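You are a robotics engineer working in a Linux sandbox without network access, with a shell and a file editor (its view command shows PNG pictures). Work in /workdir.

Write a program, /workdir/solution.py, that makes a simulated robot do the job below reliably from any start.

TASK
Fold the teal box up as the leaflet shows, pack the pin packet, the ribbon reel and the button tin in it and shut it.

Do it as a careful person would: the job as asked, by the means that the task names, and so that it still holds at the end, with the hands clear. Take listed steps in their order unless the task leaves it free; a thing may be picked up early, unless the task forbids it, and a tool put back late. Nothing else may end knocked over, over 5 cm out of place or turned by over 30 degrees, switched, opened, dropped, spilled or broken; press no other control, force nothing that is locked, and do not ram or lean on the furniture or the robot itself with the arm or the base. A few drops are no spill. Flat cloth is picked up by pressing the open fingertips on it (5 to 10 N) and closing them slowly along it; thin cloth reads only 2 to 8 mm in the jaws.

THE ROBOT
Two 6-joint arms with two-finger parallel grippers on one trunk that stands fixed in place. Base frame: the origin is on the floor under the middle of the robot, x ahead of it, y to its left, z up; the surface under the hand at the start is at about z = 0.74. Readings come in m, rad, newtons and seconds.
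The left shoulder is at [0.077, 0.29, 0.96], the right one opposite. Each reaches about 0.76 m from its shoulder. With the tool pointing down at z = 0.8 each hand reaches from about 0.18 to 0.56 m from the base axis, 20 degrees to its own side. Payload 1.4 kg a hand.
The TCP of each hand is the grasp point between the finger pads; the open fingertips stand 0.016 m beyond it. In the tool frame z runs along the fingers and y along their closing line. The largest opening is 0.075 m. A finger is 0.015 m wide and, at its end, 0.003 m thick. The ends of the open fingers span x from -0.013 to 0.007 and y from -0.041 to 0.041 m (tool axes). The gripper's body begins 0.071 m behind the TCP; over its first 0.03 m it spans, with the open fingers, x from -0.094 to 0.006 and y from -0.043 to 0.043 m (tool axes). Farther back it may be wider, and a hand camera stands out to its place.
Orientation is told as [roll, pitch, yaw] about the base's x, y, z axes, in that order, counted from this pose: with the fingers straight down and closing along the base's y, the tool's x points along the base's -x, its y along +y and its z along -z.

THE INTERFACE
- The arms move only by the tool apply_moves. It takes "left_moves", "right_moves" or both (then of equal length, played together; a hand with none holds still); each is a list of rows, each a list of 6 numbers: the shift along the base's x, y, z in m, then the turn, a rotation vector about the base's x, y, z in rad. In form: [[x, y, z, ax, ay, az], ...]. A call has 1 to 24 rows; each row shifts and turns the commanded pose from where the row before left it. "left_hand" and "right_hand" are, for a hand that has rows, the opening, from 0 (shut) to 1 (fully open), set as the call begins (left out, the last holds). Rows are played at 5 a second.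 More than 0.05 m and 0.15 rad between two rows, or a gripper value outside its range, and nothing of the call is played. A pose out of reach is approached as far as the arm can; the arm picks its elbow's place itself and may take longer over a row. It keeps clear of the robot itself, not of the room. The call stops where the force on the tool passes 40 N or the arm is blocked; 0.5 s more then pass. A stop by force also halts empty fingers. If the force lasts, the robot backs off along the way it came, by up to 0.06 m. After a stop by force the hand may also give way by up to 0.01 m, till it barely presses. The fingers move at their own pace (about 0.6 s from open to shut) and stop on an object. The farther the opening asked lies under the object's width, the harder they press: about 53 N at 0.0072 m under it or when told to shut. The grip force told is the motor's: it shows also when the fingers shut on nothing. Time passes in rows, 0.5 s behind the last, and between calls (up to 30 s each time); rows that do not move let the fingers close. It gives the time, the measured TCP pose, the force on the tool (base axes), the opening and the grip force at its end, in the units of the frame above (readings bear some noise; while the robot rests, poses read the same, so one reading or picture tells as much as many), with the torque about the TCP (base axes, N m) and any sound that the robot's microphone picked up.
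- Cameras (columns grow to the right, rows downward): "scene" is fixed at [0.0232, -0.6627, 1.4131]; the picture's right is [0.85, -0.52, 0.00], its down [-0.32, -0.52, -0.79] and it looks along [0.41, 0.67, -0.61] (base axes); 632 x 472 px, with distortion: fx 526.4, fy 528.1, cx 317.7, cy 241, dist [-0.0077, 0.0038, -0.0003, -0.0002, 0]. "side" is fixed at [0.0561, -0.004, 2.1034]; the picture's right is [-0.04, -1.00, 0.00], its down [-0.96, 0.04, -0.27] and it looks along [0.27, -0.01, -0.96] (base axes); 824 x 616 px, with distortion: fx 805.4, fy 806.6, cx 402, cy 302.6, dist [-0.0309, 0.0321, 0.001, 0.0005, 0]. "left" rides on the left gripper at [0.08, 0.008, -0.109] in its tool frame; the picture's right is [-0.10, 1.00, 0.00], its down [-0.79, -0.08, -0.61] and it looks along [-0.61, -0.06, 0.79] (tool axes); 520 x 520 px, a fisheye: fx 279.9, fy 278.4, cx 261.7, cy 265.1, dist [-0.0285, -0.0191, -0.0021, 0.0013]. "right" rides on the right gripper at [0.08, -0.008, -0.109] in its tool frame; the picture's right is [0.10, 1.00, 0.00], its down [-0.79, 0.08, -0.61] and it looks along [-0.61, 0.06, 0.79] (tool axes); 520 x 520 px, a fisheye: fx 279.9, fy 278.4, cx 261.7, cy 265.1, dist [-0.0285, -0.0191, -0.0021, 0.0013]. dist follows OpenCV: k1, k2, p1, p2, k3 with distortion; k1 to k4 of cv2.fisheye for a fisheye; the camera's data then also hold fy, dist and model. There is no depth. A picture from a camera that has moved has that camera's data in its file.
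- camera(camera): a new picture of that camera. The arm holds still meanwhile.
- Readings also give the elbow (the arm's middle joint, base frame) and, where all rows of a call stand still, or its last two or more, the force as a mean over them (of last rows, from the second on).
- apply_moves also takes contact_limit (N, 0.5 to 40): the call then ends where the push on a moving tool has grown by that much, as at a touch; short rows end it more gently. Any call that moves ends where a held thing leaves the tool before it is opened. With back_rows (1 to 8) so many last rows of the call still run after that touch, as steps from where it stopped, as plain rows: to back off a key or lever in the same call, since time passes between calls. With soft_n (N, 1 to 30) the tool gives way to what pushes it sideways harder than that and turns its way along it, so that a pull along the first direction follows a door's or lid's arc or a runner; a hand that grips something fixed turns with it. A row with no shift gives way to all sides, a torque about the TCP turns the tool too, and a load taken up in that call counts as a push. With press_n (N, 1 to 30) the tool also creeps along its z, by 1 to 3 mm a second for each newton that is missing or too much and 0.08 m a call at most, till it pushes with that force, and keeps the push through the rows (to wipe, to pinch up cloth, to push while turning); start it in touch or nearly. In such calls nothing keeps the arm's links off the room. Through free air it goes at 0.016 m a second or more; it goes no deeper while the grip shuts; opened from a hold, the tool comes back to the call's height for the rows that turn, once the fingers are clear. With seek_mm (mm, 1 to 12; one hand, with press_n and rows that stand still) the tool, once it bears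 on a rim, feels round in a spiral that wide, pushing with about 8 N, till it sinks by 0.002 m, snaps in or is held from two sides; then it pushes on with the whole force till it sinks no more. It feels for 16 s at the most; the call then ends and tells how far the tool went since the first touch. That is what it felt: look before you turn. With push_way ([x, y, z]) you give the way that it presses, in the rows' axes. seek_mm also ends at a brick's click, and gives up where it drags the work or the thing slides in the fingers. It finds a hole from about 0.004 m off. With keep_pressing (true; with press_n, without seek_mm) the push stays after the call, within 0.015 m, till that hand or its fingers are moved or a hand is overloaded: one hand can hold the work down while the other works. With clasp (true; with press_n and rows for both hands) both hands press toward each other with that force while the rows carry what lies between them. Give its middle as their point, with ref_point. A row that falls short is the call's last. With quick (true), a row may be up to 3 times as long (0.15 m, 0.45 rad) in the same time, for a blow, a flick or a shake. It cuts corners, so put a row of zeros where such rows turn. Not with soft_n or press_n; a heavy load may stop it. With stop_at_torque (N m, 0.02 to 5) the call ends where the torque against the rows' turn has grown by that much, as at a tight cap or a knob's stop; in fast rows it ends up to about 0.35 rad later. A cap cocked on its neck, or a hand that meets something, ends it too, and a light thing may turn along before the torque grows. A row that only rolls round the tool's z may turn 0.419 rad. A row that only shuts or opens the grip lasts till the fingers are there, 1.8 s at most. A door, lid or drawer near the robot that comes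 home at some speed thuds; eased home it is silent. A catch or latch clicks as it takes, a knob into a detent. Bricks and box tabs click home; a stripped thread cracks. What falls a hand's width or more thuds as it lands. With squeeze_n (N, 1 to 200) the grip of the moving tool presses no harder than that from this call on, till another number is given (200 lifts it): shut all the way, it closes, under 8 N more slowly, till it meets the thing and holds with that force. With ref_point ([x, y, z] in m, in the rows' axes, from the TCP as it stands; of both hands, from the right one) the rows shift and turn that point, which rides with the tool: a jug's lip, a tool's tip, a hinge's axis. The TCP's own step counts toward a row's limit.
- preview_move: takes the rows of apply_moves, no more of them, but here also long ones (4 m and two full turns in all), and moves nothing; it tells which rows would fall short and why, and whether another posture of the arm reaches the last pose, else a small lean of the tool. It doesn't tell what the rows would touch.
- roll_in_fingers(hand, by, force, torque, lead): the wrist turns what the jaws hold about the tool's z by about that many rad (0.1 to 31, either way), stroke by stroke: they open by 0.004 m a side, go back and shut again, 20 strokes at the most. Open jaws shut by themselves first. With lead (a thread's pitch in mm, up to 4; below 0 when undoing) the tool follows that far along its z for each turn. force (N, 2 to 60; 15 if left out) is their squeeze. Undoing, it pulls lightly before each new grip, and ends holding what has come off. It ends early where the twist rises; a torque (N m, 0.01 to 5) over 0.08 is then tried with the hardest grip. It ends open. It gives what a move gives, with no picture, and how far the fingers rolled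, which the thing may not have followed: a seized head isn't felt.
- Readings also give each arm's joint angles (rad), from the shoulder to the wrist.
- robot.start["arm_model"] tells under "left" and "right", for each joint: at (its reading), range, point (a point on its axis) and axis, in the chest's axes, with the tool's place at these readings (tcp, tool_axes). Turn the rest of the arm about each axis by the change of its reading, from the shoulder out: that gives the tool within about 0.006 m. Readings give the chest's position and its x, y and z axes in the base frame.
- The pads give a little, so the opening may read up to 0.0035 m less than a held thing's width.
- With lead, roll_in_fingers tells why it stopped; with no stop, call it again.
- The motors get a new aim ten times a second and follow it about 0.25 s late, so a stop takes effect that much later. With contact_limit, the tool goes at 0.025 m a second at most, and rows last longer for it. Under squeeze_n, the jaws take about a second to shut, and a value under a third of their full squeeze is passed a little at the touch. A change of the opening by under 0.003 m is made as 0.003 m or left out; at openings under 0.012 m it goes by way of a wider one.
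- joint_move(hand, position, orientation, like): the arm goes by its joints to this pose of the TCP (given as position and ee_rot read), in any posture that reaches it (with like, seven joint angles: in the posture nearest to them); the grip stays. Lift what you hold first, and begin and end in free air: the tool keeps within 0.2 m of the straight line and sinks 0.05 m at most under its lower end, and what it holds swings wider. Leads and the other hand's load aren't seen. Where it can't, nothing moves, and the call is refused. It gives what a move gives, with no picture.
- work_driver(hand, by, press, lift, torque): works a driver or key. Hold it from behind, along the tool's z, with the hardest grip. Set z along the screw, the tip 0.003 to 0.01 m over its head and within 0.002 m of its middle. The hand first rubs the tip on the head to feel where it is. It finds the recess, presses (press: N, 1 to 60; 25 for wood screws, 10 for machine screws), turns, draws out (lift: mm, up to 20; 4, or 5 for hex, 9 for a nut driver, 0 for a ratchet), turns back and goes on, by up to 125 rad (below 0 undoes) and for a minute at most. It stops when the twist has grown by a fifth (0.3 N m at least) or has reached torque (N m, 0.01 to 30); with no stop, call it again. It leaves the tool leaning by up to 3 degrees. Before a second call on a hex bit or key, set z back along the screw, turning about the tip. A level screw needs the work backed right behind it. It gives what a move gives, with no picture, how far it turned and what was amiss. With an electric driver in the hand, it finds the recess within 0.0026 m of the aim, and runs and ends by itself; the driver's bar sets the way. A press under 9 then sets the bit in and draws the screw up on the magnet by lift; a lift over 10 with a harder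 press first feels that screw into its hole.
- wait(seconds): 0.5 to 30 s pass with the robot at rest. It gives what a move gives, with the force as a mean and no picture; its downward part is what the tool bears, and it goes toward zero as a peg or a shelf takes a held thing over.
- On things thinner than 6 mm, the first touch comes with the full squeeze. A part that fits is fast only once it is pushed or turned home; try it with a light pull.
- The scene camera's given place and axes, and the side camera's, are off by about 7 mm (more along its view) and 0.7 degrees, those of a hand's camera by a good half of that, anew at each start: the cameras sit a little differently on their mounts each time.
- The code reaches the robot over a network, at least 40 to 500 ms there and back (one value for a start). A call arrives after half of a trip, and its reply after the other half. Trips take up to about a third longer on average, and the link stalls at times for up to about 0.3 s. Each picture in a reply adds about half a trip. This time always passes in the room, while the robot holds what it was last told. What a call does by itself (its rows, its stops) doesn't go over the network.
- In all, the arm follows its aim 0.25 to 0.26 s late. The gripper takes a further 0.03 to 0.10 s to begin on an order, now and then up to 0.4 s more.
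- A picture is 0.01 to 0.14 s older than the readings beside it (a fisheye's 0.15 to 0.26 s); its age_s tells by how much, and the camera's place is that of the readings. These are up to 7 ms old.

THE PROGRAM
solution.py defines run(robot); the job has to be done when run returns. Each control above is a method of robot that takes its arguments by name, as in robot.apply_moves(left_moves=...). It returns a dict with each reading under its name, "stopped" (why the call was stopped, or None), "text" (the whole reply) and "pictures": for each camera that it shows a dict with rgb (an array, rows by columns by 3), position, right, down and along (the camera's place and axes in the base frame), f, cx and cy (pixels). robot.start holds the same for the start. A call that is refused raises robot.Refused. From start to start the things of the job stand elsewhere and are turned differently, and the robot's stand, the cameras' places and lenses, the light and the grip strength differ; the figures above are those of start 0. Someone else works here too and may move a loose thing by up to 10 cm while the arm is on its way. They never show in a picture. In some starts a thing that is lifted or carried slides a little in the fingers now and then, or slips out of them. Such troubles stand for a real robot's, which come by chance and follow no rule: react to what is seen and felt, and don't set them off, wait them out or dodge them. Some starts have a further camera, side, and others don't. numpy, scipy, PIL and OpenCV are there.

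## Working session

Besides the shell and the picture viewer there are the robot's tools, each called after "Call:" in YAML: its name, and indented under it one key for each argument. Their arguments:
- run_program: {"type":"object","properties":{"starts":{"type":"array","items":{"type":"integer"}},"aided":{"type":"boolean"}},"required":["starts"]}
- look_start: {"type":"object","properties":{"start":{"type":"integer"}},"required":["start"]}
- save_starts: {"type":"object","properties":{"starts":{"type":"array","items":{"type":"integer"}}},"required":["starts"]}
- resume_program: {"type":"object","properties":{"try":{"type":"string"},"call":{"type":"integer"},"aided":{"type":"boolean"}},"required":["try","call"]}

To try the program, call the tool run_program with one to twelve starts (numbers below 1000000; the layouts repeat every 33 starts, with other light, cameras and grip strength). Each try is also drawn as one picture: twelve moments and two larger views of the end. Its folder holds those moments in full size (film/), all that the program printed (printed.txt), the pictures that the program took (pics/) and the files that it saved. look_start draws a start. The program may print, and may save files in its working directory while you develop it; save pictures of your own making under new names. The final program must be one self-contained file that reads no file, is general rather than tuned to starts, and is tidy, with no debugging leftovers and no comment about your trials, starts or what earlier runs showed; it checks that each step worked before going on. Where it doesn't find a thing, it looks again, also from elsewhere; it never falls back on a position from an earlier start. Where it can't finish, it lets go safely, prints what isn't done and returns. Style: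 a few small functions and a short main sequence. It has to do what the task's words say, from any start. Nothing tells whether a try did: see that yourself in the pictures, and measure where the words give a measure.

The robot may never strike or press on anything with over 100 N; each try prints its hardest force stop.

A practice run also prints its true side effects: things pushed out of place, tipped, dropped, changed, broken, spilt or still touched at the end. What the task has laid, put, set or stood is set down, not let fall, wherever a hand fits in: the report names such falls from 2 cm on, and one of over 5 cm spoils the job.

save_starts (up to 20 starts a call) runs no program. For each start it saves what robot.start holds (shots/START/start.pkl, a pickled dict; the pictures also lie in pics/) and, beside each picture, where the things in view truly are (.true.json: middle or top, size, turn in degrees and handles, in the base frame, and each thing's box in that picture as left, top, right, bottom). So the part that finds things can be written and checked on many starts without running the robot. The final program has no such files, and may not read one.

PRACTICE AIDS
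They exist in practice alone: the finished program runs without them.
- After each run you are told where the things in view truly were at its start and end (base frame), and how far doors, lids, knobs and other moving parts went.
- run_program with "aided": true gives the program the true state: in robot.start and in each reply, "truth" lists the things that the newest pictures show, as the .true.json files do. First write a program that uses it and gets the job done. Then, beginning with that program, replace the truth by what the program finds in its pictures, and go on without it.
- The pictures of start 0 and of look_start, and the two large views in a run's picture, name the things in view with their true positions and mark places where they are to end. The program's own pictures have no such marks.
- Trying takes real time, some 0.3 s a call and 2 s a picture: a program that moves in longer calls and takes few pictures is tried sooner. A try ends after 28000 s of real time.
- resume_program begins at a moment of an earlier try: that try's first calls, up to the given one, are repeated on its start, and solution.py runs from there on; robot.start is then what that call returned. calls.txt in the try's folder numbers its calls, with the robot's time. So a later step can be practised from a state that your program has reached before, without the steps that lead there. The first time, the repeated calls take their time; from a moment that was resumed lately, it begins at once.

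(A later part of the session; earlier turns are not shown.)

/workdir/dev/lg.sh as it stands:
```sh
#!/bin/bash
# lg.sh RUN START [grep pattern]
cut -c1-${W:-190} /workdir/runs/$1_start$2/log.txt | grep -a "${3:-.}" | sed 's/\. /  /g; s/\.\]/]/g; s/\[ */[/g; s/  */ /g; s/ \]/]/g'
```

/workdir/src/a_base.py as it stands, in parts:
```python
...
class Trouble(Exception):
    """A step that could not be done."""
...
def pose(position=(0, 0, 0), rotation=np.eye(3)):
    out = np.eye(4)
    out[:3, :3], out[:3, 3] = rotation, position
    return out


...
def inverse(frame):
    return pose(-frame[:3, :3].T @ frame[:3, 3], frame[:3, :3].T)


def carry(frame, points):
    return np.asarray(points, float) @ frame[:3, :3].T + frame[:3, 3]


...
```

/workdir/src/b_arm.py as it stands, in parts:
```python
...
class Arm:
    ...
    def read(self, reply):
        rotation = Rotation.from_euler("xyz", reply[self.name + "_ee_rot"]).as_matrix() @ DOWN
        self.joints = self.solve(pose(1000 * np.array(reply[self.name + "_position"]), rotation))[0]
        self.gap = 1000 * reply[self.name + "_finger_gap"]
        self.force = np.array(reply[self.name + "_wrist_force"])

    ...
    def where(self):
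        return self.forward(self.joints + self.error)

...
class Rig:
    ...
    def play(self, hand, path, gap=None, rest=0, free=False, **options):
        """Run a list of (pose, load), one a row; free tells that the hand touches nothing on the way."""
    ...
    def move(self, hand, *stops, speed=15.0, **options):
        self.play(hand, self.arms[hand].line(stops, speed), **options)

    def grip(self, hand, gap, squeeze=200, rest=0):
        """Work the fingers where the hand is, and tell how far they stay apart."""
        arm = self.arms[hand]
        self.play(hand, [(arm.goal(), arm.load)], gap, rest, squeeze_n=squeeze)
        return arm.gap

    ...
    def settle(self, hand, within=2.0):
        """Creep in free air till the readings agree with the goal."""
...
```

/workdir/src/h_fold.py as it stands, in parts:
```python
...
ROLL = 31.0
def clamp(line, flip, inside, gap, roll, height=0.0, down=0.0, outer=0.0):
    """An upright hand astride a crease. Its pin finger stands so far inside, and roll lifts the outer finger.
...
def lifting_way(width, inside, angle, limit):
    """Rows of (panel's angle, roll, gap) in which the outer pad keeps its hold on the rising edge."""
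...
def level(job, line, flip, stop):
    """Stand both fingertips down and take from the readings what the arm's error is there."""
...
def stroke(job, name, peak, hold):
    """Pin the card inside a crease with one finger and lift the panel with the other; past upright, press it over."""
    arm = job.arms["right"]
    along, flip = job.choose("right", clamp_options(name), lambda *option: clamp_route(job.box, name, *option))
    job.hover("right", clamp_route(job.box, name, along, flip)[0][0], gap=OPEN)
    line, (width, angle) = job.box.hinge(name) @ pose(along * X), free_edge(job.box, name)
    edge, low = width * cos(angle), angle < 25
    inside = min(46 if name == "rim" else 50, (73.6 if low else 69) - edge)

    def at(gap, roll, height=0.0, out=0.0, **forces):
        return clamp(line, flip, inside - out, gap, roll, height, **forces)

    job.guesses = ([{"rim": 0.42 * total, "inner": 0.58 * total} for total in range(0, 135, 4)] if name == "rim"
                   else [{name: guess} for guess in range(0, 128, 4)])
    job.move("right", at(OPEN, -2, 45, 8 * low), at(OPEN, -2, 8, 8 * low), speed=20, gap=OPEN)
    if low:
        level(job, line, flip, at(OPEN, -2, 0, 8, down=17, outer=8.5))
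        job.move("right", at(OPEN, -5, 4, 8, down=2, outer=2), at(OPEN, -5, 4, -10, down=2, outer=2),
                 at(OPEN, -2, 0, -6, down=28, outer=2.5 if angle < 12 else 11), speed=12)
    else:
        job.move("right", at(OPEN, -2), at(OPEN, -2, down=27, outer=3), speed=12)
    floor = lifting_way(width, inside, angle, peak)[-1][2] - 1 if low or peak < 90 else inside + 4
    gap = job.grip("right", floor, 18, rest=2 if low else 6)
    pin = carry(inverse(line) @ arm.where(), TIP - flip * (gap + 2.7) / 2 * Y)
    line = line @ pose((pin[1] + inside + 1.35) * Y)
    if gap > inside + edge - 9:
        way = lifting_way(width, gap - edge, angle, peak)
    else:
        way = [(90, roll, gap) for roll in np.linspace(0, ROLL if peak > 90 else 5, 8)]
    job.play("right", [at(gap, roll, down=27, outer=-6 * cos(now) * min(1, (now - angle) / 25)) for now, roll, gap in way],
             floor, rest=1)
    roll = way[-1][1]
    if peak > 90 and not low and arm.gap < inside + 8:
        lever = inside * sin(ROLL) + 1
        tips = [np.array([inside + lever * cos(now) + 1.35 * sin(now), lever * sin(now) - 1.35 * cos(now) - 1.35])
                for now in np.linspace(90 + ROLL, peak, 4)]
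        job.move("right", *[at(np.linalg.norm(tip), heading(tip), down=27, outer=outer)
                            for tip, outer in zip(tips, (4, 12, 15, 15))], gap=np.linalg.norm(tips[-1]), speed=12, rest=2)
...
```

```bash
cd /workdir; cat src/c_cam.py src/e_see.py src/f_goods.py; cat dev/ops.py
```

```text
# ---------------------------------------------------------------- cameras

class View:
    """A hand camera's picture; card is 1 on the teal box, 0 on the robot's dark parts and -1 elsewhere."""

    def __init__(self, picture):
        self.lens, self.rgb = picture, np.asarray(picture["rgb"])
        self.colour = cv2.GaussianBlur(self.rgb.astype(np.float32), (0, 0), 0.6)
        grey = np.median(self.colour[455:500, 225:295], axis=(0, 1))   # the gripper's body
        self.colour *= grey.mean() / grey
        red, green, blue = np.moveaxis(self.colour, -1, 0)
        self.teal = (green + blue - 2 * red) / (red + green + blue + 30)
        dull = (np.abs(self.teal - 0.01) < 0.12) & (self.colour.max(-1) < 1.9 * grey.mean() + 10)
        square = np.ones((5, 5), np.uint8)
        self.blind = cv2.dilate(cv2.morphologyEx(dull.astype(np.uint8), cv2.MORPH_OPEN, square), square)
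        self.card = np.where(self.teal > 0.14, 1, self.blind - 1.0).astype(np.float32)

    def project(self, points, camera):
        """Pixels of points, for a camera's pose (x right, y down, z along the view)."""
        lens, k = self.lens, self.lens["dist"]
        x, y, z = np.moveaxis(carry(inverse(camera), points), -1, 0)
        radius = np.maximum(np.hypot(x, y), 1e-9)
        angle = np.arctan2(radius, z)
        scale = angle * np.polyval([k[3], k[2], k[1], k[0], 1], np.minimum(angle ** 2, 2.5)) / radius
        return np.stack([lens["f"] * x * scale + lens["cx"], lens["fy"] * y * scale + lens["cy"]], -1)

    def across(self, points, tangents, camera):
        """Pixels of points on an edge, and the edge's normals in the picture."""
        pixels = self.project(points, camera)
        along = unit(self.project(points + 0.5 * tangents, camera) - pixels)
        return pixels, np.c_[along[:, 1], -along[:, 0]]

    def sample(self, image, pixels):
        if image.ndim == 3:
            return np.stack([self.sample(image[..., k], pixels) for k in range(3)], -1)
        return map_coordinates(image, [pixels[..., 1], pixels[..., 0]], order=1)


def peaks(strength, offsets):
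    """Place and height of the highest peak in each row."""
    best, rows = np.clip(strength.argmax(1), 1, strength.shape[1] - 2), np.arange(len(strength))
    a, b, c = (strength[rows, best + k] for k in (-1, 0, 1))
    shift = np.clip(0.5 * (a - c) / np.minimum(a - 2 * b + c, -1e-3), -1, 1)
    return offsets[best] + shift * (offsets[1] - offsets[0]), b


def finger_edges():
    """Points and tangents of the open fingers' outline as the hand's camera sees it, in the tool frame."""
    lines = [[(6, 40.3, 15), (6, 44.7, -10)], [(6, 46.4, -15), (6, 60.8, -50)], [(6, 37.9, 15.5), (6, 39.5, 15.5)],
             [(-6.5, 37.5, 14), (-18.7, 37.5, 0)], [(-18.7, 37.5, 0), (-34.8, 37.5, -25)]]
    points, tangents = [], []
    for a, b in np.concatenate([lines, np.array(lines) * [1, -1, 1]]):
        count = 3 + int(np.linalg.norm(b - a) / 2.5)
        points += list(np.linspace(a, b, count))
        tangents += [unit(b - a)] * count
    return np.array(points), np.array(tangents)


def find_mount(view, name):
    """The pose of a hand's camera in its tool frame, from the open fingers in its picture."""
    s = 1 if name == "right" else -1
    axes = np.array([[0.0975 * s, 0.9952, 0], [-0.787, 0.0771 * s, -0.6121], [-0.6092, 0.0596 * s, 0.7908]]).T
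    built, shift = pose([80, -8 * s, -109], turn(turn_of(axes))), np.zeros(6)
    points, tangents = finger_edges()
    for reach in (14, 10, 7, 5, 3, 2, 2):
        pixels, normals = view.across(points, tangents, nudged(built, shift))
        offsets = np.arange(-reach - 0.5, reach + 0.6, 0.5)
        colours = view.sample(view.colour, pixels[:, None] + normals[:, None] * offsets[:, None])
        change = colours[:, 2:] - colours[:, :-2]
        offset, height = peaks(np.linalg.norm(change - 0.7 * change.mean(-1, keepdims=True), axis=-1), offsets[1:-1])
        found, normals = pixels + normals * offset[:, None], normals * (height > 4)[:, None]
        fit = least_squares(lambda x: np.r_[((view.project(points, nudged(built, x)) - found) * normals).sum(1),
                                            x[:3] / 4, x[3:] / 0.005],
                            shift, loss="soft_l1", f_scale=0.5, x_scale=[1, 1, 1, 0.01, 0.01, 0.01])
        shift = fit.x
    return nudged(built, shift), np.mean(np.minimum(np.abs(fit.fun[:-6]), 2) + (height <= 4))



# ---------------------------------------------------------------- seeing the box

def hull_sides(outline):
    hull = cv2.convexHull(outline.astype(np.float32))[:, 0].astype(float)
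    along = unit(np.roll(hull, -1, 0) - hull)
    out = np.c_[along[:, 1], -along[:, 0]]
    return out, (hull * out).sum(1)


def border_points(name, spacing=4.0):
    """Points round a panel in its own frame, the outward normals there, and which lie on cut edges."""
    outline, points, normals = OUTLINES[name], [], []
    for a, b in zip(outline, np.roll(outline, -1, 0)):
        length = np.linalg.norm(b - a)
        if length > 6:
            along, count = (b - a) / length, int(length / spacing)
            points += [a + along * (1.5 + (length - 3) * (k + 0.5) / count) for k in range(count)]
            normals += [(along[1], -along[0])] * count
    points, cut = np.pad(points, ((0, 0), (0, 1))), np.ones(len(points), bool)
    for other in HINGES:
        if name in (other, PANELS[other][0]):
            x, y, _ = (points if other == name else carry(inverse(JOINTS[other]), points)).T
            root = OUTLINES[other][np.abs(OUTLINES[other][:, 1]) < 0.1, 0]
            cut &= (np.abs(y) > 0.1) | (x < root.min()) | (x > root.max())
    return points, np.pad(normals, ((0, 0), (0, 1))), cut


HULLS = {name: hull_sides(OUTLINES[name]) for name in PANELS}
BORDERS = {name: border_points(name) for name in PANELS}


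def first_hit(frames, eye, points):
    """How far along the ray from eye to each point (1 is at the point) the box is first met."""
    nearest = np.full(len(points), np.inf)
    for name, frame in frames.items():
        start, rays = carry(inverse(frame), eye), (points - eye) @ frame[:3, :3]
        for face in (-CARD / 2, CARD / 2):
            share = (face - start[2]) / (rays[:, 2] + 1e-9)
            beyond = (start[:2] + share[:, None] * rays[:, :2]) @ HULLS[name][0].T - HULLS[name][1]
            nearest = np.where((share > 0) & (beyond.max(1) < 0), np.minimum(nearest, share), nearest)
    return nearest


def box_edges(box, view, camera):
    """Where teal should end in a picture: the panel, the place in it, the pixel and the way out of the teal."""
    frames, eye, parts = box.panels(), camera[:3, 3], []
    for index, (name, frame) in enumerate(frames.items()):
        points, out, cut = BORDERS[name]
        seen_from = carry(inverse(frame), eye)
        rays, near = seen_from - points, np.sign(seen_from[2]) * CARD / 2 * Z
        width = CARD * view.lens["f"] * (unit(rays) * out).sum(1) / np.linalg.norm(rays, axis=1)
        along = np.cross(Z, out)
        aside = unit(np.cross(along, rays))
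        aside *= np.sign((aside * out).sum(1))[:, None]
        parts.append([np.full(len(points), index), cut, width, points + near, points - near,
                      carry(frame, points + near), carry(frame, points - near),
                      along @ frame[:3, :3].T, aside @ frame[:3, :3].T])
    panel, cut, width, near, far, near_at, far_at, along, aside = (np.concatenate(part) for part in zip(*parts))
    rim = np.where((width > 0)[:, None], far_at, near_at)
    distance = np.linalg.norm(rim - eye, axis=1)
    beyond = rim + aside * (2.5 * distance / view.lens["f"])[:, None]
    hits = first_hit(frames, eye, np.r_[beyond, (rim + beyond) / 2, near_at - 0.3 * aside]).reshape(3, -1)
    behind, before = (hits[:2].min(0) - 1) * distance, (hits[2] - 1) * distance
    clear, shown = np.isinf(behind), (behind > 6) & (before > -6)
    brown = shown & cut & (width > 1.2)
    outer = ~cut & (width > 0)
    keep = np.r_[(shown & clear & ~outer) | brown, (shown & clear & outer) | (brown & ~clear)]
    world, way = np.r_[near_at, far_at], np.r_[aside, np.where(clear[:, None], aside, -aside)]
    pixels, normals = view.across(world, np.r_[along, along], camera)
    normals *= np.sign(((view.project(world + way, camera) - pixels) * normals).sum(1))[:, None]
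    keep &= (pixels > 3).all(1) & (pixels < np.array(view.rgb.shape[1::-1]) - 4).all(1)
    keep &= view.sample(view.blind, pixels) == 0
    return np.r_[panel, panel][keep], np.r_[near, far][keep], pixels[keep], normals[keep]


def teal_ends(view, pixels, normals, reach):
    """For each pixel, how far along its normal the teal ends, and whether it does so within reach."""
    offsets = np.arange(-reach - 2, reach + 2.1, 0.5)
    line = pixels[:, None] + normals[:, None] * offsets[:, None]
    teal, red = view.sample(view.teal, line), view.sample(view.colour[..., 0], line)
    drop = teal[:, :-8] - np.minimum(teal[:, 8:], teal[:, 6:-2])
    border = (teal[:, :-8] > 0.16) & (drop > 0.13) & (view.sample(view.blind, line[:, 4:-4]) == 0)
    rise = np.minimum((red[:, 5:-3] - red[:, 3:-5]) / (red[:, 4:-4] + 100), 0.5)
    offset, height = peaks(rise * border * (1 - 0.4 * (offsets[4:-4] / reach) ** 2), offsets[4:-4])
    return offset, height > 0.025


def agreement(box, view, camera):
    """How many of the box's edge points the picture bears out, and how many it does not."""
    _, _, pixels, normals = box_edges(box, view, camera)
    found = teal_ends(view, pixels, normals, 1.5)[1]
    return np.array([found.sum(), (~found).sum()])


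def table_points(middle, half, cell, height):
    steps = np.arange(-half, half + 0.1, cell)
    return np.stack(np.broadcast_arrays(middle[0] + steps[:, None], middle[1] + steps, height), -1)


def search_box(box, view, camera, reach, yaws, cell=3.0):
    """The place, within reach and among these turns, where the box's outline covers the most teal."""
    half, middle = 258.0, carry(box.frame(), MIDDLE)
    points = table_points(middle, half + reach, cell, TABLE + CARD)
    seen = view.sample(view.card, view.project(points, camera)) * (points[..., 0] < TABLE_FAR)
    eye, best = camera[:3, 3], (-np.inf, box)
    for yaw in yaws:
        trial = centred(box, middle, box.place[2] + yaw)
        mask = np.zeros((int(2 * half / cell) + 1,) * 2, np.uint8)
        for name, frame in trial.panels().items():
            rays = carry(frame, np.pad(OUTLINES[name], ((0, 0), (0, 1)))) - eye
            shadow = eye + rays * ((TABLE + CARD - eye[2]) / np.minimum(rays[:, 2], -20))[:, None]
            cv2.fillPoly(mask, [np.round(16 * (shadow - middle + half)[:, 1::-1] / cell).astype(np.int32)], 1, shift=4)
        scores = cv2.matchTemplate(seen.astype(np.float32), mask.astype(np.float32), cv2.TM_CCORR)
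        shift = cell * np.array(np.unravel_index(scores.argmax(), scores.shape)) - reach
        if scores.max() > best[0]:
            best = scores.max(), box.moved(trial.place + np.r_[shift, 0])
    return best[1]


def state_of(error, box):
    return np.r_[error, box.place, [box.angles[name] for name in HINGES]]


def box_of(state):
    return Box(state[6:9], dict(zip(HINGES, state[9:])))


def fit_state(state, prior, spreads, view, camera_at, reaches, ignored=()):
    """Fit the arm's errors, the box's place and its hinges to a picture; also gives what the picture alone says."""
    def misses(trial):
        frames = np.array(list(box_of(trial).panels().values()))[panel]
        world = np.einsum("kij,kj->ki", frames[:, :3, :3], local) + frames[:, :3, 3]
        return ((view.project(world, camera_at(trial[:6])) - found) * normals).sum(1)

    for reach in reaches:
        panel, local, pixels, normals = box_edges(box_of(state), view, camera_at(state[:6]))
        offset, good = teal_ends(view, pixels, normals, reach)
        good &= ~np.isin(np.array(list(PANELS))[panel], ignored)
        panel, local, normals = panel[good], local[good], normals[good]
        found = pixels[good] + normals * offset[good, None]
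        miss = misses(state)
        slope = np.array([(misses(state + 1e-4 * e) - miss) / 1e-4 if e @ spreads else 0 * miss
                          for e in np.eye(len(state))]).T
        miss, trial = miss + slope @ (prior - state), state
        for scale in np.maximum(reach * np.array([0.6, 0.4, 0.3, 0.2, 0.15, 0.15]), 0.7):
            weight = 1 / (1 + ((miss + slope @ (trial - prior)) / scale) ** 2) ** 2 / max(1.5, scale) ** 2
            stiffness, pull = slope.T @ (weight[:, None] * slope), -slope.T @ (weight * miss)
            trial = prior + spreads ** 2 * np.linalg.solve(np.eye(len(state)) + stiffness * spreads ** 2, pull)
        state = trial
    return state, stiffness, pull + stiffness @ prior


def see_box(box, view, camera_at, error, error_spread, guesses):
    """Match the box to a picture; guesses are the folds that it may have now."""
    unsure = [name for name in HINGES if any(name in guess for guess in guesses)]
    ignored = [name for name in HINGES if set(lineage(name)) & set(unsure)]
    prior, spreads = state_of(error, box), np.r_[error_spread, 30, 30, 10, [0] * len(HINGES)]
    state = fit_state(prior, prior, spreads, view, camera_at, (24, 14, 8, 5, 3), ignored)[0]
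    if guesses:
        trials = [box_of(state).bent(guess) for guess in guesses]
        best = max(trials, key=lambda trial: agreement(trial, view, camera_at(state[:6])) @ [1, -1])
        state[9:] = prior[9:] = state_of(error, best)[9:]
    spreads[9:] = [6 if name in unsure else 2.5 * (box.angles[name] > 4) for name in HINGES]
    state, stiffness, pull = fit_state(state, prior, spreads, view, camera_at, (5, 3, 2, 2))
    agreed, refuted = agreement(box_of(state), view, camera_at(state[:6]))
    return agreed / (agreed + refuted + 15), prior[9:], spreads[9:], stiffness, pull


# ---------------------------------------------------------------- seeing the goods

PACKET, REEL, TIN = "pin packet", "ribbon reel", "button tin"
SIZES = {PACKET: (90, 42), REEL: (50, 50), TIN: (49, 49)}
TALL, TRAY = 20.0, 6.0


def colour_mark(name, colours):
    """How much each pixel looks like the packet's red stripe, the reel's pink or the tin's yellow."""
    red, green, blue = np.moveaxis(colours / (colours.sum(-1, keepdims=True) + 30), -1, 0)
    if name == PACKET:
        return np.clip((np.minimum(red - green, red + blue - 2 * green) - 0.06) / 0.1, 0, 1)
    if name == REEL:
        return np.maximum(np.clip((np.minimum(red, blue) - green - 0.005) / 0.03, 0, 1), 0.6 * (colours.min(-1) > 228))
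    return np.clip((np.minimum(2 * green - red - blue, red - blue) - 0.03) / 0.07, 0, 1)


def edge_ways(image):
    """The direction of the edge at each pixel as cosine and sine of twice its angle, faded where it is weak."""
    du, dv = (cv2.Sobel(image, cv2.CV_32F, *order).reshape(*image.shape[:2], -1) / 8 for order in ((0, 1), (1, 0)))
    uu, vv, uv = (du * du).sum(-1), (dv * dv).sum(-1), (du * dv).sum(-1)
    return np.stack([uu - vv, 2 * uv], -1) / (uu + vv + 0.03 ** 2)[..., None]
< truncated lines 271-388 >
...g.swing(h,w['hover'](70),gap=75);rig.move(h,w['hover'](12),free=True,speed=12);rig.settle(h)
    if cal: calib(rig,h,box)
    rig.settle(h,w['hover'](5))
    for k,v in ((('down','push'),7),(('lift','over'),6),(('roll','yaw','under'),14)):
        rig.move(h,*sum([w[j] for j in k],[]),speed=v);tell(rig,' '+k[-1])
    rig.move(h,T(s),gap=12,speed=12);shut(rig,h);tell(rig,f'scooped s{s}',h,box.frame())
    return s
def slim_hold(rig,box,p,deg,F=12,h='left',flip=1):
    L=rig.arms[h];w=carry(box.frame(),[p[0],p[1],3]);d=unit((L.base-w)*[1,1,0]);T=hand_at(w,-lean(d,deg),d*flip)
    rig.swing(h,up(T,80),gap=0);rig.move(h,T,pushing(T,-F*Z),speed=12)

def sweeper(B,y,z,lam,gap,sg,f=(0,0)):
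    "tip of the inner finger at y,z of the box; lam leans the wrist to the front"
    r=spin(X,lam);at=np.array([0,(gap/2+1.3)*sg,16.]);T=B@hand_at(np.array([0,y,z]),r@-Z,r@Y*sg,at=at)
    return pushing(T,B[:3,:3]@np.r_[0,f],at)
def polar(c,r,th): return np.array(c)+r*np.array([-np.cos(np.radians(th)),np.sin(np.radians(th))]),np.array([np.sin(np.radians(th)),np.cos(np.radians(th))])
def resync(rig,h,T):
    arm=rig.arms[h];q=arm.solve(T)[0]-arm.error;C=arm.forward(q)
    if not os.environ.get('DRY'): rig.take_in(rig.robot.joint_move(hand=h,position=(C[:3,3]/1000).tolist(),orientation=Rotation.from_matrix(C[:3,:3]@DOWN).as_euler('xyz').tolist()))
    arm.begin_at(q)
def hold_ear(rig,box,e=100,deg=40,F=8,h='left'):
    L=rig.arms[h];n='left back ear'
    def G(e,side):
        P=box.bent({'left side':side,n:e}).panels()[n];p=carry(P,[0,35,0]);p[2]=TABLE+27+35*np.sin(np.radians(90-side))
        d=unit(-P[:3,1]*[1,1,0]);return hand_at(p,-lean(d,deg),np.cross(d,Z))
    T=G(e,box.angles['left side']);A=pose(G(box.angles[n],box.angles['left side'])[:3,3],T[:3,:3])
    rig.swing(h,up(A,50),gap=75);rig.settle(h);calib(rig,h,box);rig.move(h,up(A,40),A,gap=45,speed=12);shut(rig,h)
    rig.move(h,pushing(G(e,91),-F*Z),speed=8,rest=2)
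def roller(B,p,lam,f,x=45,gap=65,roll=28,yaw=-10,s=-1):
    "lower finger's corner at p=(y,z); camera outward; lam leans outward"
    R=spin(X,lam)@spin(Z,yaw*s)@spin(Y,-roll*s)@np.c_[-Y,-X,-Z]
    F=np.r_[0,f];at=np.array([6. if f[0]<0 else -5.,s*(gap/2+1.35),16])
    return pushing(B@pose(np.r_[x,p]-R@at,R),B[:3,:3]@F,at)
def roll_path(B,a):
    c0=(-76.6,1.35);c1=(-76.6,44.5)
    def S(c,r,th,lam,F): p,nv=polar(c,r,th);return roller(B,p-1.35*nv,lam,F*nv if np.isscalar(F) else F)
    return [[S(c0,78,a-22,40,0)]+[S(c0,78,t,40-(t-a)/4,2.5) for t in np.linspace(a,90,4)],
        [S(c1,37,112,25,(6.5,-2)),S(c1,37,125,15,(6,-3))],[S(c1,37,137,8,(5,-4)),S(c1,36,150,0,(3,-5))],[S(c1,36,165,0,(1,-6)),roller(B,(-44,48),0,(0,-7))],
        [roller(B,(-47,36),-4,(-3,-7))],[roller(B,(-52,28),-4,(-7,-6))],[roller(B,(-68.5,24),-4,(-12,-2))],[roller(B,(-68.5,14),-4,(-12,-8))],[roller(B,(-68.5,10),-4,(-12,-14))]]
def clamp_pose(E,sg,d,g,alpha,z=2.7,dn=0,lift=0,psi=0):
    "E on the edge; the pin's tip d inside the edge; alpha rolls the outer finger up"
    R=spin(X,psi)@spin(Y,-alpha)@np.c_[np.cross(X*sg,-Z),X*sg,-Z];at=np.array([0,-sg*(g/2+1.35),16])
    T=E@pose(np.array([-d,0,z])-R@at,R)
    return pushing(T,-dn*Z,at,torque=-E[:3,1]*lift*g)
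def clamp_lift(rig,h,box,n,along=0,top=35,sq=12,dn=12,hook=None):
    arm=rig.arms[h];E=edge_frame(box,n,along);w=OUTLINES[n][:,1].max()
    sg=max((1,-1),key=lambda s:room(arm,[clamp_pose(E,s,71,75,a) for a in (0,top)]+[clamp_pose(E,s,71,75,0,60)]))
    C=lambda *a,**k:clamp_pose(E,sg,*a,**k)
    rig.swing(h,C(71,75,-3,60)[0],gap=75);rig.move(h,C(71,75,-3,15),free=True,speed=12);rig.settle(h);calib(rig,h,box);rig.settle(h,C(71,75,-3,8)[0])
    rig.move(h,C(71,75,-3),C(71,75,-3,dn=dn),speed=8,rest=1);tell(rig,' down',h,E)
    rig.move(h,C(71,70,-3,dn=dn),gap=0,squeeze_n=sq,rest=4);tell(rig,' shut',h,E);print('   grip',rig.reply.get(h+'_grasp_force'))
    g=70
    for a in (6,14,24,top):
        rig.move(h,C(71,g,a,dn=dn,lift=5.5),speed=10,rest=1);g=max(arm.gap,50);tell(rig,f' roll{a}',h,E)
    rig.move(h,C(71,g,top*.55,dn=3),speed=20);rig.move(h,C(71,g,top*.55,5),gap=75,squeeze_n=200);rig.move(h,C(71,75,10,60));tell(rig,' free',h,E)
def clamp(H,sg,d,g,alpha,z=0,dn=0,outer=0,psi=0):
    "H: hinge frame; the pin's pad d inside the crease, z over the card; outer: N that the outer tip presses down"
    R=spin(Y,psi)@spin(X,alpha)@np.c_[np.cross(Y*sg,-Z),Y*sg,-Z];at=np.array([0,-sg*(g/2+1.35),16])
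    T=H@pose(np.array([0,-d-1.35,z+1.35])-R@at,R)
    return pushing(T,-dn*Z,at,torque=-H[:3,0]*outer*g*np.cos(np.radians(alpha)))
def stuck(w,d,s,phi):
    "roll and gap of a hand whose outer pad sticks to the panel's edge s above its tip"
    c,n=np.cos(np.radians(phi)),np.sin(np.radians(phi))
    def at(r): return np.array([d+r*c+1.35*n,r*n-1.35*c-1.35])
    K=at(w);a=np.degrees(np.arctan2(K[1],K[0])-np.arcsin(min(1,s/np.linalg.norm(K))))
    if phi<90+a: return a,np.sqrt(K@K-s*s)
    Q=at(w-s);return np.degrees(np.arctan2(Q[1],Q[0])),np.linalg.norm(Q)
def level(rig,h,H,sg,C):
    arm=rig.arms[h]
    for _ in range(3):
        rig.move(h,C(75,-2,dn=17,outer=8.5),speed=14,rest=1)
        m=inverse(H)@arm.where();c=carry(m,TIP);off=-2.06-np.degrees(np.arcsin(m[2,1]*sg))
        if not os.environ.get('DRY'): arm.error=arm.solve(H@pose(-c[2]*Z)@about(c,spin(X,off))@m)[0]-arm.joints
        print(f'   level dz {-c[2]:.1f} roll {off:.1f} f {arm.force[2]:.0f}')
        if abs(off)<1.5 and abs(c[2])<3: break
def fold2(rig,h,box,n,along=0,top=33,sq=14,dn=18,end=175,hold=0,sp=22,strokes=5):
    arm=rig.arms[h];w=OUTLINES[n][:,1].max()
    H=box.hinge(n)@pose(along*X)
    sg=max((1,-1),key=lambda s:room(arm,[clamp(H,s,75-w,75,a) for a in (0,top)]+[clamp(H,s,71-w,75,0,60)]))
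    margin=8
    for k in range(strokes):
        phi=box.angles[n];H=box.hinge(n)@pose(along*X);edge=w*np.cos(np.radians(phi));d=75-margin-edge;s=max(0,w*np.sin(np.radians(phi))-1)
        C=lambda *a,**k:clamp(H,sg,d,*a,**k);say=lambda t:tell(rig,t,h,H)
        if k==0: rig.swing(h,C(75,-2,60)[0],gap=75);rig.move(h,C(75,-2,30),free=True,speed=12);rig.settle(h);calib(rig,h,box)
        rig.settle(h,C(75,-2,8)[0],within=2);rig.move(h,C(75,-2),speed=10)
        level(rig,h,H,sg,C)
        rig.move(h,C(75-margin,-2,dn=dn,outer=2.5),gap=0,squeeze_n=7,rest=4);g0=arm.gap
        if not os.environ.get('DRY'): H=H@pose((g0-75+margin)*Y*0);dd=g0-edge
        else: dd=d
        way=[(p,)+stuck(w,dd,s,p) for p in np.arange(phi+10,125,12)];way=[x for x in way if x[1]<top and x[0]<100+x[1]]
        rig.move(h,*[C(g,a,dn=dn,outer=-6*np.cos(np.radians(p))) for p,a,g in way],C(way[-1][2]-2,top,dn=dn),speed=sp,gap=0,squeeze_n=sq);say(f' stroke{k} {g0:.0f} {phi:.0f}>{way[-1][0]:.0f}')
        g=arm.gap;through=way[-1][0]>100 and g<45
        if through:
            r=dd*np.sin(np.radians(top))+1
            way=[stuck(r,dd,0,p) for p in np.linspace(90+top,end,4)[1:]]
            rig.move(h,*[C(g,a,dn=dn+4,outer=13) for a,g in way],speed=12,rest=2);say(' press');g=arm.gap
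            if hold: rig.robot.wait(seconds=hold)
        rig.move(h,C(g,top,dn=10),speed=25)
        rig.move(h,C(75,top*.7,dn=8),C(75,0,dn=5),C(75,0,60 if through else 10),gap=75,squeeze_n=200,speed=25);look(rig,h);say(' free')
        box=tbox(rig,box,{n:(phi+19)});margin=4
        if through: break
    return box
def wall_grip(box,n,along,sg,depth=22):
    if n=='front': return box.frame()@hand_at(np.array([along,-73.2,depth]),-Z,Y*sg)
    return grip(box,n,88,along,depth,sg)
def carry_to(rig,box,goal,walls=('front','left side','right side'),middle=110):
    h='right';arm=rig.arms[h];goal=np.array(goal,float)
    off=lambda yaw:np.r_[(spin(Z,yaw)@Y*middle)[:2],0]
    for _ in range(4):
        if np.abs(box.place-goal).max()<12: break
        way=[Box(p-off(p[2]),box.angles) for p in np.linspace(box.place+off(box.place[2]),goal+off(goal[2]),21)]
        def stops(n,al,sg):
            out=[]
            for b in way:
                T=wall_grip(b,n,al,sg)
                if min(arm.solve(T)[1],arm.solve(up(T,60))[1])<0.08 or np.linalg.norm((T[:3,3]-arm.base)[:2])<230: break
                out.append(T)
            return out
        n,al,sg=max(((n,al,sg) for n in walls for al in (0,-25,25) for sg in (1,-1)),key=lambda o:len(stops(*o)));st=stops(n,al,sg);print('carry',n,al,sg,len(st))
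        rig.swing(h,up(st[0],60),gap=45);rig.move(h,st[0],speed=12);shut(rig,h)
        rig.move(h,*[up(T,3) for T in st],st[-1],speed=25,rest=1);shut(rig,h,45);rig.move(h,up(st[-1],60));tell(rig,'carried')
        box=tbox(rig,box,place=way[len(st)-1].place)
        k=round((way[len(st)-1].place[2]-box.place[2])/360);box.place[2]+=360*k
    return box
def rim_hold(B,x,y=-64,z=33,deg=44,F=(0,0,0)):
    return pushing(hold2(B,[x,y,z],-Y,deg),B[:3,:3]@F,(6,0,16))
def wing_grip(box,n,b,sg,lam,r=90):
    P=box.bent({'back':b,'lid':0,n:90}).panels();p=carry(P[n],[0,14,0])+P['lid'][:3,1]*(r-71.5);B=box.frame()[:3,:3]
    return hand_at(p,B@spin(X,lam)@-Z,B@X*sg)
def lid_push(box,b,l,r,lam,sg,F=0,drag=0,x=0):
    P=box.bent({'back':b,'lid':l}).panels()['lid'];B=box.frame()[:3,:3]@spin(Y,22)@spin(X,-lam)
    return pushing(hand_at(carry(P,[x,r,-2.7]),B@-Z,B@Y*sg),F*P[:3,2]+drag*P[:3,1])
def fold3(rig,h,box,n,along=0,top=31,sq=14,dn=18,end=175,hold=0,sp=22,strokes=6,least=0):
    arm=rig.arms[h];w=OUTLINES[n][:,1].max();DRY=os.environ.get('DRY')
    H=box.hinge(n)@pose(along*X)
    sg=max((1,-1),key=lambda s:room(arm,[clamp(H,s,75-w,75,a) for a in (0,top)]+[clamp(H,s,71-w,75,0,60)]))
    for k in range(strokes):
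        phi=box.angles[n];H=box.hinge(n)@pose(along*X);edge=w*np.cos(np.radians(phi));margin=7;d=75-margin-edge;s=max(0,w*np.sin(np.radians(phi))-1)
        C=lambda *a,**k:clamp(H,sg,d,*a,**k);say=lambda t:tell(rig,t,h,H)
        if k==0: rig.swing(h,C(75,-2,60)[0],gap=75);rig.move(h,C(75,-2,30),free=True,speed=12);rig.settle(h);calib(rig,h,box)
        rig.settle(h,C(75,-2,8)[0],within=2);rig.move(h,C(75,-2),speed=10)
        level(rig,h,H,sg,C)
        rig.move(h,C(75,-2,dn=13,outer=3));rig.move(h,C(75-margin,-2,dn=13,outer=3),gap=0,squeeze_n=7,rest=3);g0=68 if DRY else arm.gap;dd=g0-edge
        if phi<15: rig.move(h,C(g0,-2,dn=dn+1,outer=2.5));shut(rig,h,squeeze_n=sq,rest=2);say(f' tight {g0:.1f}')
        way=[(p,)+stuck(w,dd,s,p) for p in np.arange(phi+10,125,12)];way=[x for x in way if x[1]<top and x[0]<100+x[1]]
        rig.move(h,*[C(g,a,dn=dn,outer=-6*np.cos(np.radians(p))) for p,a,g in way],C(way[-1][2]-2,top,dn=dn),speed=sp,gap=least,squeeze_n=sq,rest=1);say(f' stroke{k} {g0:.0f} {phi:.0f}>{way[-1][0]:.0f}')
        g=arm.gap;through=way[-1][0]>100 and g<dd/np.cos(np.radians(top))-3;a=top
        if through and least: rig.robot.wait(seconds=hold)
        elif through:
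            r=dd*np.sin(np.radians(top))+1
            way=[stuck(r,dd,0,p) for p in np.linspace(90+top,end,4)[1:]]
            rig.move(h,*[C(g,a,dn=dn+4,outer=13) for a,g in way],speed=12,rest=2);say(' press');g=arm.gap
            if hold: rig.robot.wait(seconds=hold)
            rig.move(h,C(g,top,dn=14),speed=25)
        rig.move(h,C(g+(75-g)*.3,top*.9,dn=15),C(75,top*.6,dn=15),C(75,5,dn=15),gap=75,squeeze_n=200,speed=25)
        pin=carry(inverse(H)@arm.where(),[0,-sg*38.85,16]);H=H@pose([pin[0],pin[1]+d+1.35,0]);say(f' open {pin}')
        rig.move(h,C(75,5),C(75,0,60 if through else 10),speed=20);look(rig,h);say(' free')
        box=tbox(rig,box,{n:(phi+19)})
        if through: break
    return box

def corner(box,b,l,roll,g,sg,psi=0,r=100,F=2.5,axial=0,off=0):
    "rear finger's tip on the lid at r; roll: front finger lower than the lid's plane"
    P=box.bent({'back':b,'lid':l}).panels()['lid'];R=spin(X,roll)@spin(Y,-psi);at=np.array([0,-sg*g/2,16])
    T=P@hand_at(np.array([0,r,-1.35-off]),R@Z,R@Y*sg,at=at)
    return pushing(T,F*P[:3,2]-axial*P[:3,1],at)

def outer_edge(box,n):
    P=box.panels();p=carry(P['inner'],[0,39.9,0]) if n=='rim' else carry(P['inner'],[0,0,-1.35]) if n=='front' else carry(P[n],[0,OUTLINES[n][:,1].max(),0])
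    _,y,z=carry(inverse(box.hinge(n)),p);return np.hypot(y,z),np.degrees(np.arctan2(z,y))
def fold4(rig,h,box,n,along=0,top=31,sq=18,dn=27,end=175,hold=0,strokes=8,least=None,enough=999,dmax=50):
    arm=rig.arms[h];w=outer_edge(box,n)[0];DRY=os.environ.get('DRY')
    H=box.hinge(n)@pose(along*X)
    sg=max((1,-1),key=lambda s:room(arm,[clamp(H,s,75-w,75,a) for a in (0,top)]+[clamp(H,s,71-w,75,0,60)]))
    if n in('rim','front'): along=-sg*16
    for k in range(strokes):
        w,phi=outer_edge(box,n);H=box.hinge(n)@pose(along*X);edge=w*np.cos(np.radians(phi));d=min(dmax,73.6-edge);s=max(0,w*np.sin(np.radians(phi))-1)
        C=lambda *a,out=0,**k:clamp(H,sg,d-out,*a,**k);say=lambda t:tell(rig,t,h,H)
        if k==0: rig.swing(h,C(75,-2,80,out=8)[0],gap=75);rig.move(h,C(75,-2,60,out=8),free=True,speed=12);rig.settle(h);calib(rig,h,box)
        rig.move(h,C(75,-2,8,out=8),C(75,-2,out=8),speed=12)
        if phi<5 or k==0: level(rig,h,H,sg,lambda *a,**k:C(*a,out=8,**k))
        rig.move(h,C(75,-5,4,dn=2,outer=2,out=8),C(75,-5,4,dn=2,outer=2,out=-10),C(75,-2,dn=dn+1,outer=2.5 if phi<12 else 11,out=-6),speed=12)
        shut(rig,h,squeeze_n=sq,rest=2);g0=74 if DRY else arm.gap;dd=g0-edge
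        pin=carry(inverse(H)@arm.where(),[0,-sg*(g0/2+1.35),16]);say(f' tight {pin[1]+d+1.35:.1f}')
        if not DRY: H=H@pose([0,pin[1]+d+1.35,0])
        way=[(p,)+stuck(w,dd,s,p) for p in np.arange(phi+1,least or 125,1)];way=[x for x in way if x[1]<top and x[0]<100+x[1]]
        cost=np.cumsum([0]+[max(abs(b[1]-a[1])/4,abs(b[2]-a[2])/2.2) for a,b in zip(way,way[1:])]);way=[way[min(i,len(way)-1)] for i in np.searchsorted(cost,np.arange(0,cost[-1]+1))]
        lg=0 if least is None else way[-1][2]-1
        rig.play({h:[C(g,a,dn=dn,outer=-6*np.cos(np.radians(p))*min(1,(p-phi)/25)) for p,a,g in way]},{h:lg},rest=1,squeeze_n=sq);say(f' stroke{k} {g0:.0f} {phi:.0f}>{way[-1][0]:.0f} g{way[-1][2]:.0f} rows {len(way)}')
        g=arm.gap;a=way[-1][1];through=way[-1][0]>100 and g<dd/np.cos(np.radians(top))-3 and least is None
        if through:
            r=dd*np.sin(np.radians(top))+1
            way=[stuck(r,dd,0,p) for p in np.linspace(90+top,end,4)[1:]]
            rig.move(h,*[C(g,a,dn=dn,outer=15) for a,g in way],speed=12,rest=2);say(' press');g=arm.gap
            if hold: rig.robot.wait(seconds=hold)
            rig.move(h,C(g,top,dn=14),speed=25);a=top
        rig.move(h,C(g+(75-g)*.3,a*.9,dn=12),C(75,a*.6,dn=10),C(75,5,dn=6,out=3),gap=75,squeeze_n=200,speed=25)
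        rig.move(h,C(75,5,out=3),C(75,0,70 if through else 10,out=5),speed=20);look(rig,'side');say(' free')
        box=tbox(rig,box,{n:(phi+19)})
        if through or box.angles[n]>enough: break
    rig.move(h,C(75,0,75))
    return box
def astride(B,y,z,lam,g,sg,f=(0,0),x=0,m=0):
    "outer finger's tip at y,z; lam leans the wrist outward"
    r=spin(X,lam);at=np.array([0,-sg*g/2,16.]);T=B@hand_at(np.array([x,y,z]),r@-Z,r@Y*sg,at=at)
    return pushing(T,B[:3,:3]@np.r_[0,f],at,torque=B[:3,0]*m)
```

```bash
cd /workdir; dev/lg.sh 069 0 | sed -n 1,40p; cat solution.py; ls dev old
```

```text
L6 t7 r s0.94 [394 -146 -109] d[0.3 4.3 0.9] 
L10 t12 r s0.94 [395 -150 -111] d[0.6 0.5 -0.8] 
L15 t18 l s0.87 [391 -147 -110] d[-3.2 3 0.4] 
L17 t24 l s0.95 [390 -146 -110] d[-3.8 3.8 0.5] 
mark survey: call 18 t30
L21 t34 r s0.87 [391 -146 -110] d[-3.5 4 0.5] 
 m22 stroke r tip[-95 -3 11] off[1 -3 2] g75 f[1 -1 -0] [394 -150 -110] 
 m23 level r tip[-96 -1 1] off[1 -1 -0] g75 f[-1 -0 18] [394 -150 -110] 
 m24 stroke r tip[-95 -1 2] off[-13 -1 1] g75 f[-2 -0 24] [394 -150 -110] 
 m25 stroke r tip[-91 -1 2] off[-8 -1 1] g66 f[-0 -1 25] [394 -150 -110] 
 m26 stroke r tip[-82 -3 17] off[2 -3 -2] g64 f[-2 -0 22] [394 -150 -110] 
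 m27 stroke r tip[-97 -2 9] off[1 -2 3] g75 f[1 -2 2] [394 -150 -110] 
 m28 stroke r tip[-103 4 67] off[-2 4 5] g75 f[2 -2 0] [394 -150 -110] 
L29 t49 r s0.87 [391 -146 -109] d[-3.3 4.3 0.6] LS6 | LS6/0
 m30 stroke r tip[-93 -2 10] off[4 -2 1] g75 f[-1 -0 1] [394 -150 -110] 
 m31 level r tip[-94 -0 2] off[3 -0 0] g75 f[-0 1 21] [394 -150 -110] 
 m32 stroke r tip[-93 0 2] off[-11 0 0] g75 f[-2 -0 26] [394 -150 -110] 
 m33 stroke r tip[-90 1 2] off[-8 1 1] g67 f[-2 0 26] [394 -150 -110] 
 m34 stroke r tip[-80 -1 16] off[2 -1 -2] g63 f[-1 -0 22] [394 -150 -110] 
 m35 stroke r tip[-96 -1 9] off[1 -1 2] g75 f[2 -1 2] [394 -150 -110] 
 m36 stroke r tip[-100 3 65] off[-1 3 3] g75 f[2 -2 -1] [394 -150 -110] 
L37 t70 r s0.83 [391 -145 -109] d[-3.2 4.6 0.6] LS7 | LS7/0
 m38 stroke r tip[-92 -1 9] off[4 -1 -0] g75 f[-1 -1 2] [394 -150 -110] 
 m39 level r tip[-93 1 2] off[3 1 0] g75 f[2 -1 20] [394 -150 -110] 
 m40 stroke r tip[-93 1 2] off[-11 1 1] g75 f[-2 1 25] [394 -150 -110] 
 m41 stroke r tip[-90 2 2] off[-8 2 1] g67 f[0 -1 26] [394 -150 -110] 
 m42 stroke r tip[-80 -1 17] off[2 -1 -2] g63 f[-1 0 22] [394 -150 -110] 
 m43 stroke r tip[-96 -0 9] off[1 -0 2] g75 f[1 -2 1] [394 -150 -110] 
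 m44 stroke r tip[-100 2 63] off[-1 2 2] g75 f[2 -2 0] [394 -150 -110] 
L45 t90 r s0.82 [391 -145 -109] d[-3.1 4.7 0.6] LS7 | LS7/1
 m46 stroke r tip[-92 -2 9] off[4 -2 -0] g75 f[-0 -0 1] [394 -150 -110] 
 m47 level r tip[-94 -0 2] off[2 -0 0] g75 f[0 1 22] [394 -150 -110] 
 m48 stroke r tip[-93 0 2] off[-11 0 1] g75 f[-3 1 26] [394 -150 -110] 
 m49 stroke r tip[-90 0 2] off[-7 0 1] g67 f[-2 1 26] [394 -150 -110] 
 m50 stroke r tip[-80 -1 17] off[2 -1 -2] g63 f[-1 0 22] [394 -150 -110] 
 m51 stroke r tip[-96 -2 9] off[0 -2 3] g75 f[1 -0 4] [394 -150 -110] 
 m52 stroke r tip[-99 1 63] off[1 1 1] g75 f[2 -2 0] [394 -150 -110] 
L53 t110 r s0.84 [391 -145 -109] d[-2.9 4.9 0.6] LS7 | LS7/0
 m54 stroke r tip[-93 -1 10] off[4 -1 0] g75 f[-1 -0 1] [394 -150 -110] 
 m55 level r tip[-94 1 2] off[2 1 1] g75 f[1 -1 21] [394 -150 -110] 
import sys;sys.path.insert(0,'/workdir/dev')
from harness import *
def run(robot):
    go(begin(robot),survey,fold_sides)
dev:
__pycache__
avg.py
avg2.py
blank.npy
cam.py
clash.py
dry.py
dry2.py
fing.pkl
fing.py
flatfit.py
fr.py
geo.py
harness.py
kin.py
kp.py
lg.sh
lib.py
ops.py
ov.py
plan.py
pose.pkl
prev.py
prev2.py
prevrows.pkl
reach.py
rect.pkl
sheet.py
show.sh
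sidefirst.py
summ.py
t1.py
t2.py
t3.py
t4.py
trays.pkl
trays.py

old:
clamp041.py
click040.py
close_ok.py
dev2
lib.py
src
src2
wings045.py
```

```bash
cd /workdir; python3 - <<'E'
p='src/h_fold.py';s=open(p).read()
a=s.index("    edge, low = width * cos(angle), angle < 25");b=s.index("    job.play(\"right\", [at(gap, roll, down=27")
s=s[:a]+'''    edge, low = width * cos(angle), angle < 25
    inside = min(46 if name == "rim" else 50, 69 - edge)

    def at(gap, roll, height=0.0, out=0.0, **forces):
        return clamp(line, flip, inside - out, gap, roll, height, **forces)

    job.guesses = ([{"rim": 0.42 * total, "inner": 0.58 * total} for total in range(0, 135, 4)] if name == "rim"
                   else [{name: guess} for guess in range(0, 128, 4)])
    job.move("right", at(OPEN, -2, 45), at(OPEN, -2, 12), speed=20, gap=OPEN, rest=1, free=True)
    job.settle("right")
    if low:
        level(job, line, flip, at(OPEN, -2, down=17, outer=8.5))
    job.move("right", at(OPEN, -2, down=12, outer=3), at(OPEN, -2, down=28, outer=2.5), speed=12)
    gap = job.grip("right", 30 if low else inside + 4, 18, rest=3 if low else 6)
    pin = carry(inverse(line) @ arm.where(), TIP - flip * (gap + 2.7) / 2 * Y)
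    line = line @ pose((pin[1] + inside + 1.35) * Y)
    if gap > inside + edge - 10:
        way = lifting_way(width, gap - edge, angle, peak)
    elif low:
        raise Trouble("the outer finger has missed the edge")
    else:
        way = [(90, roll, gap) for roll in np.linspace(0, ROLL if peak > 90 else 5, 8)]
    floor = way[-1][2] - 3 if low or peak < 90 else inside + 4
'''+s[b:]
open(p,'w').write(s)
E
cd dev; timeout 500 python3 dry2.py 0 | tail -12
```

```text
0 t146 LS95 RS95
    urvey:0.15/106/271 <the outer finger has missed the edge> <the outer finger has missed the edge> <the outer finger has missed the edge> <the outer finger has missed the edge> sides:0.30/124/17
```

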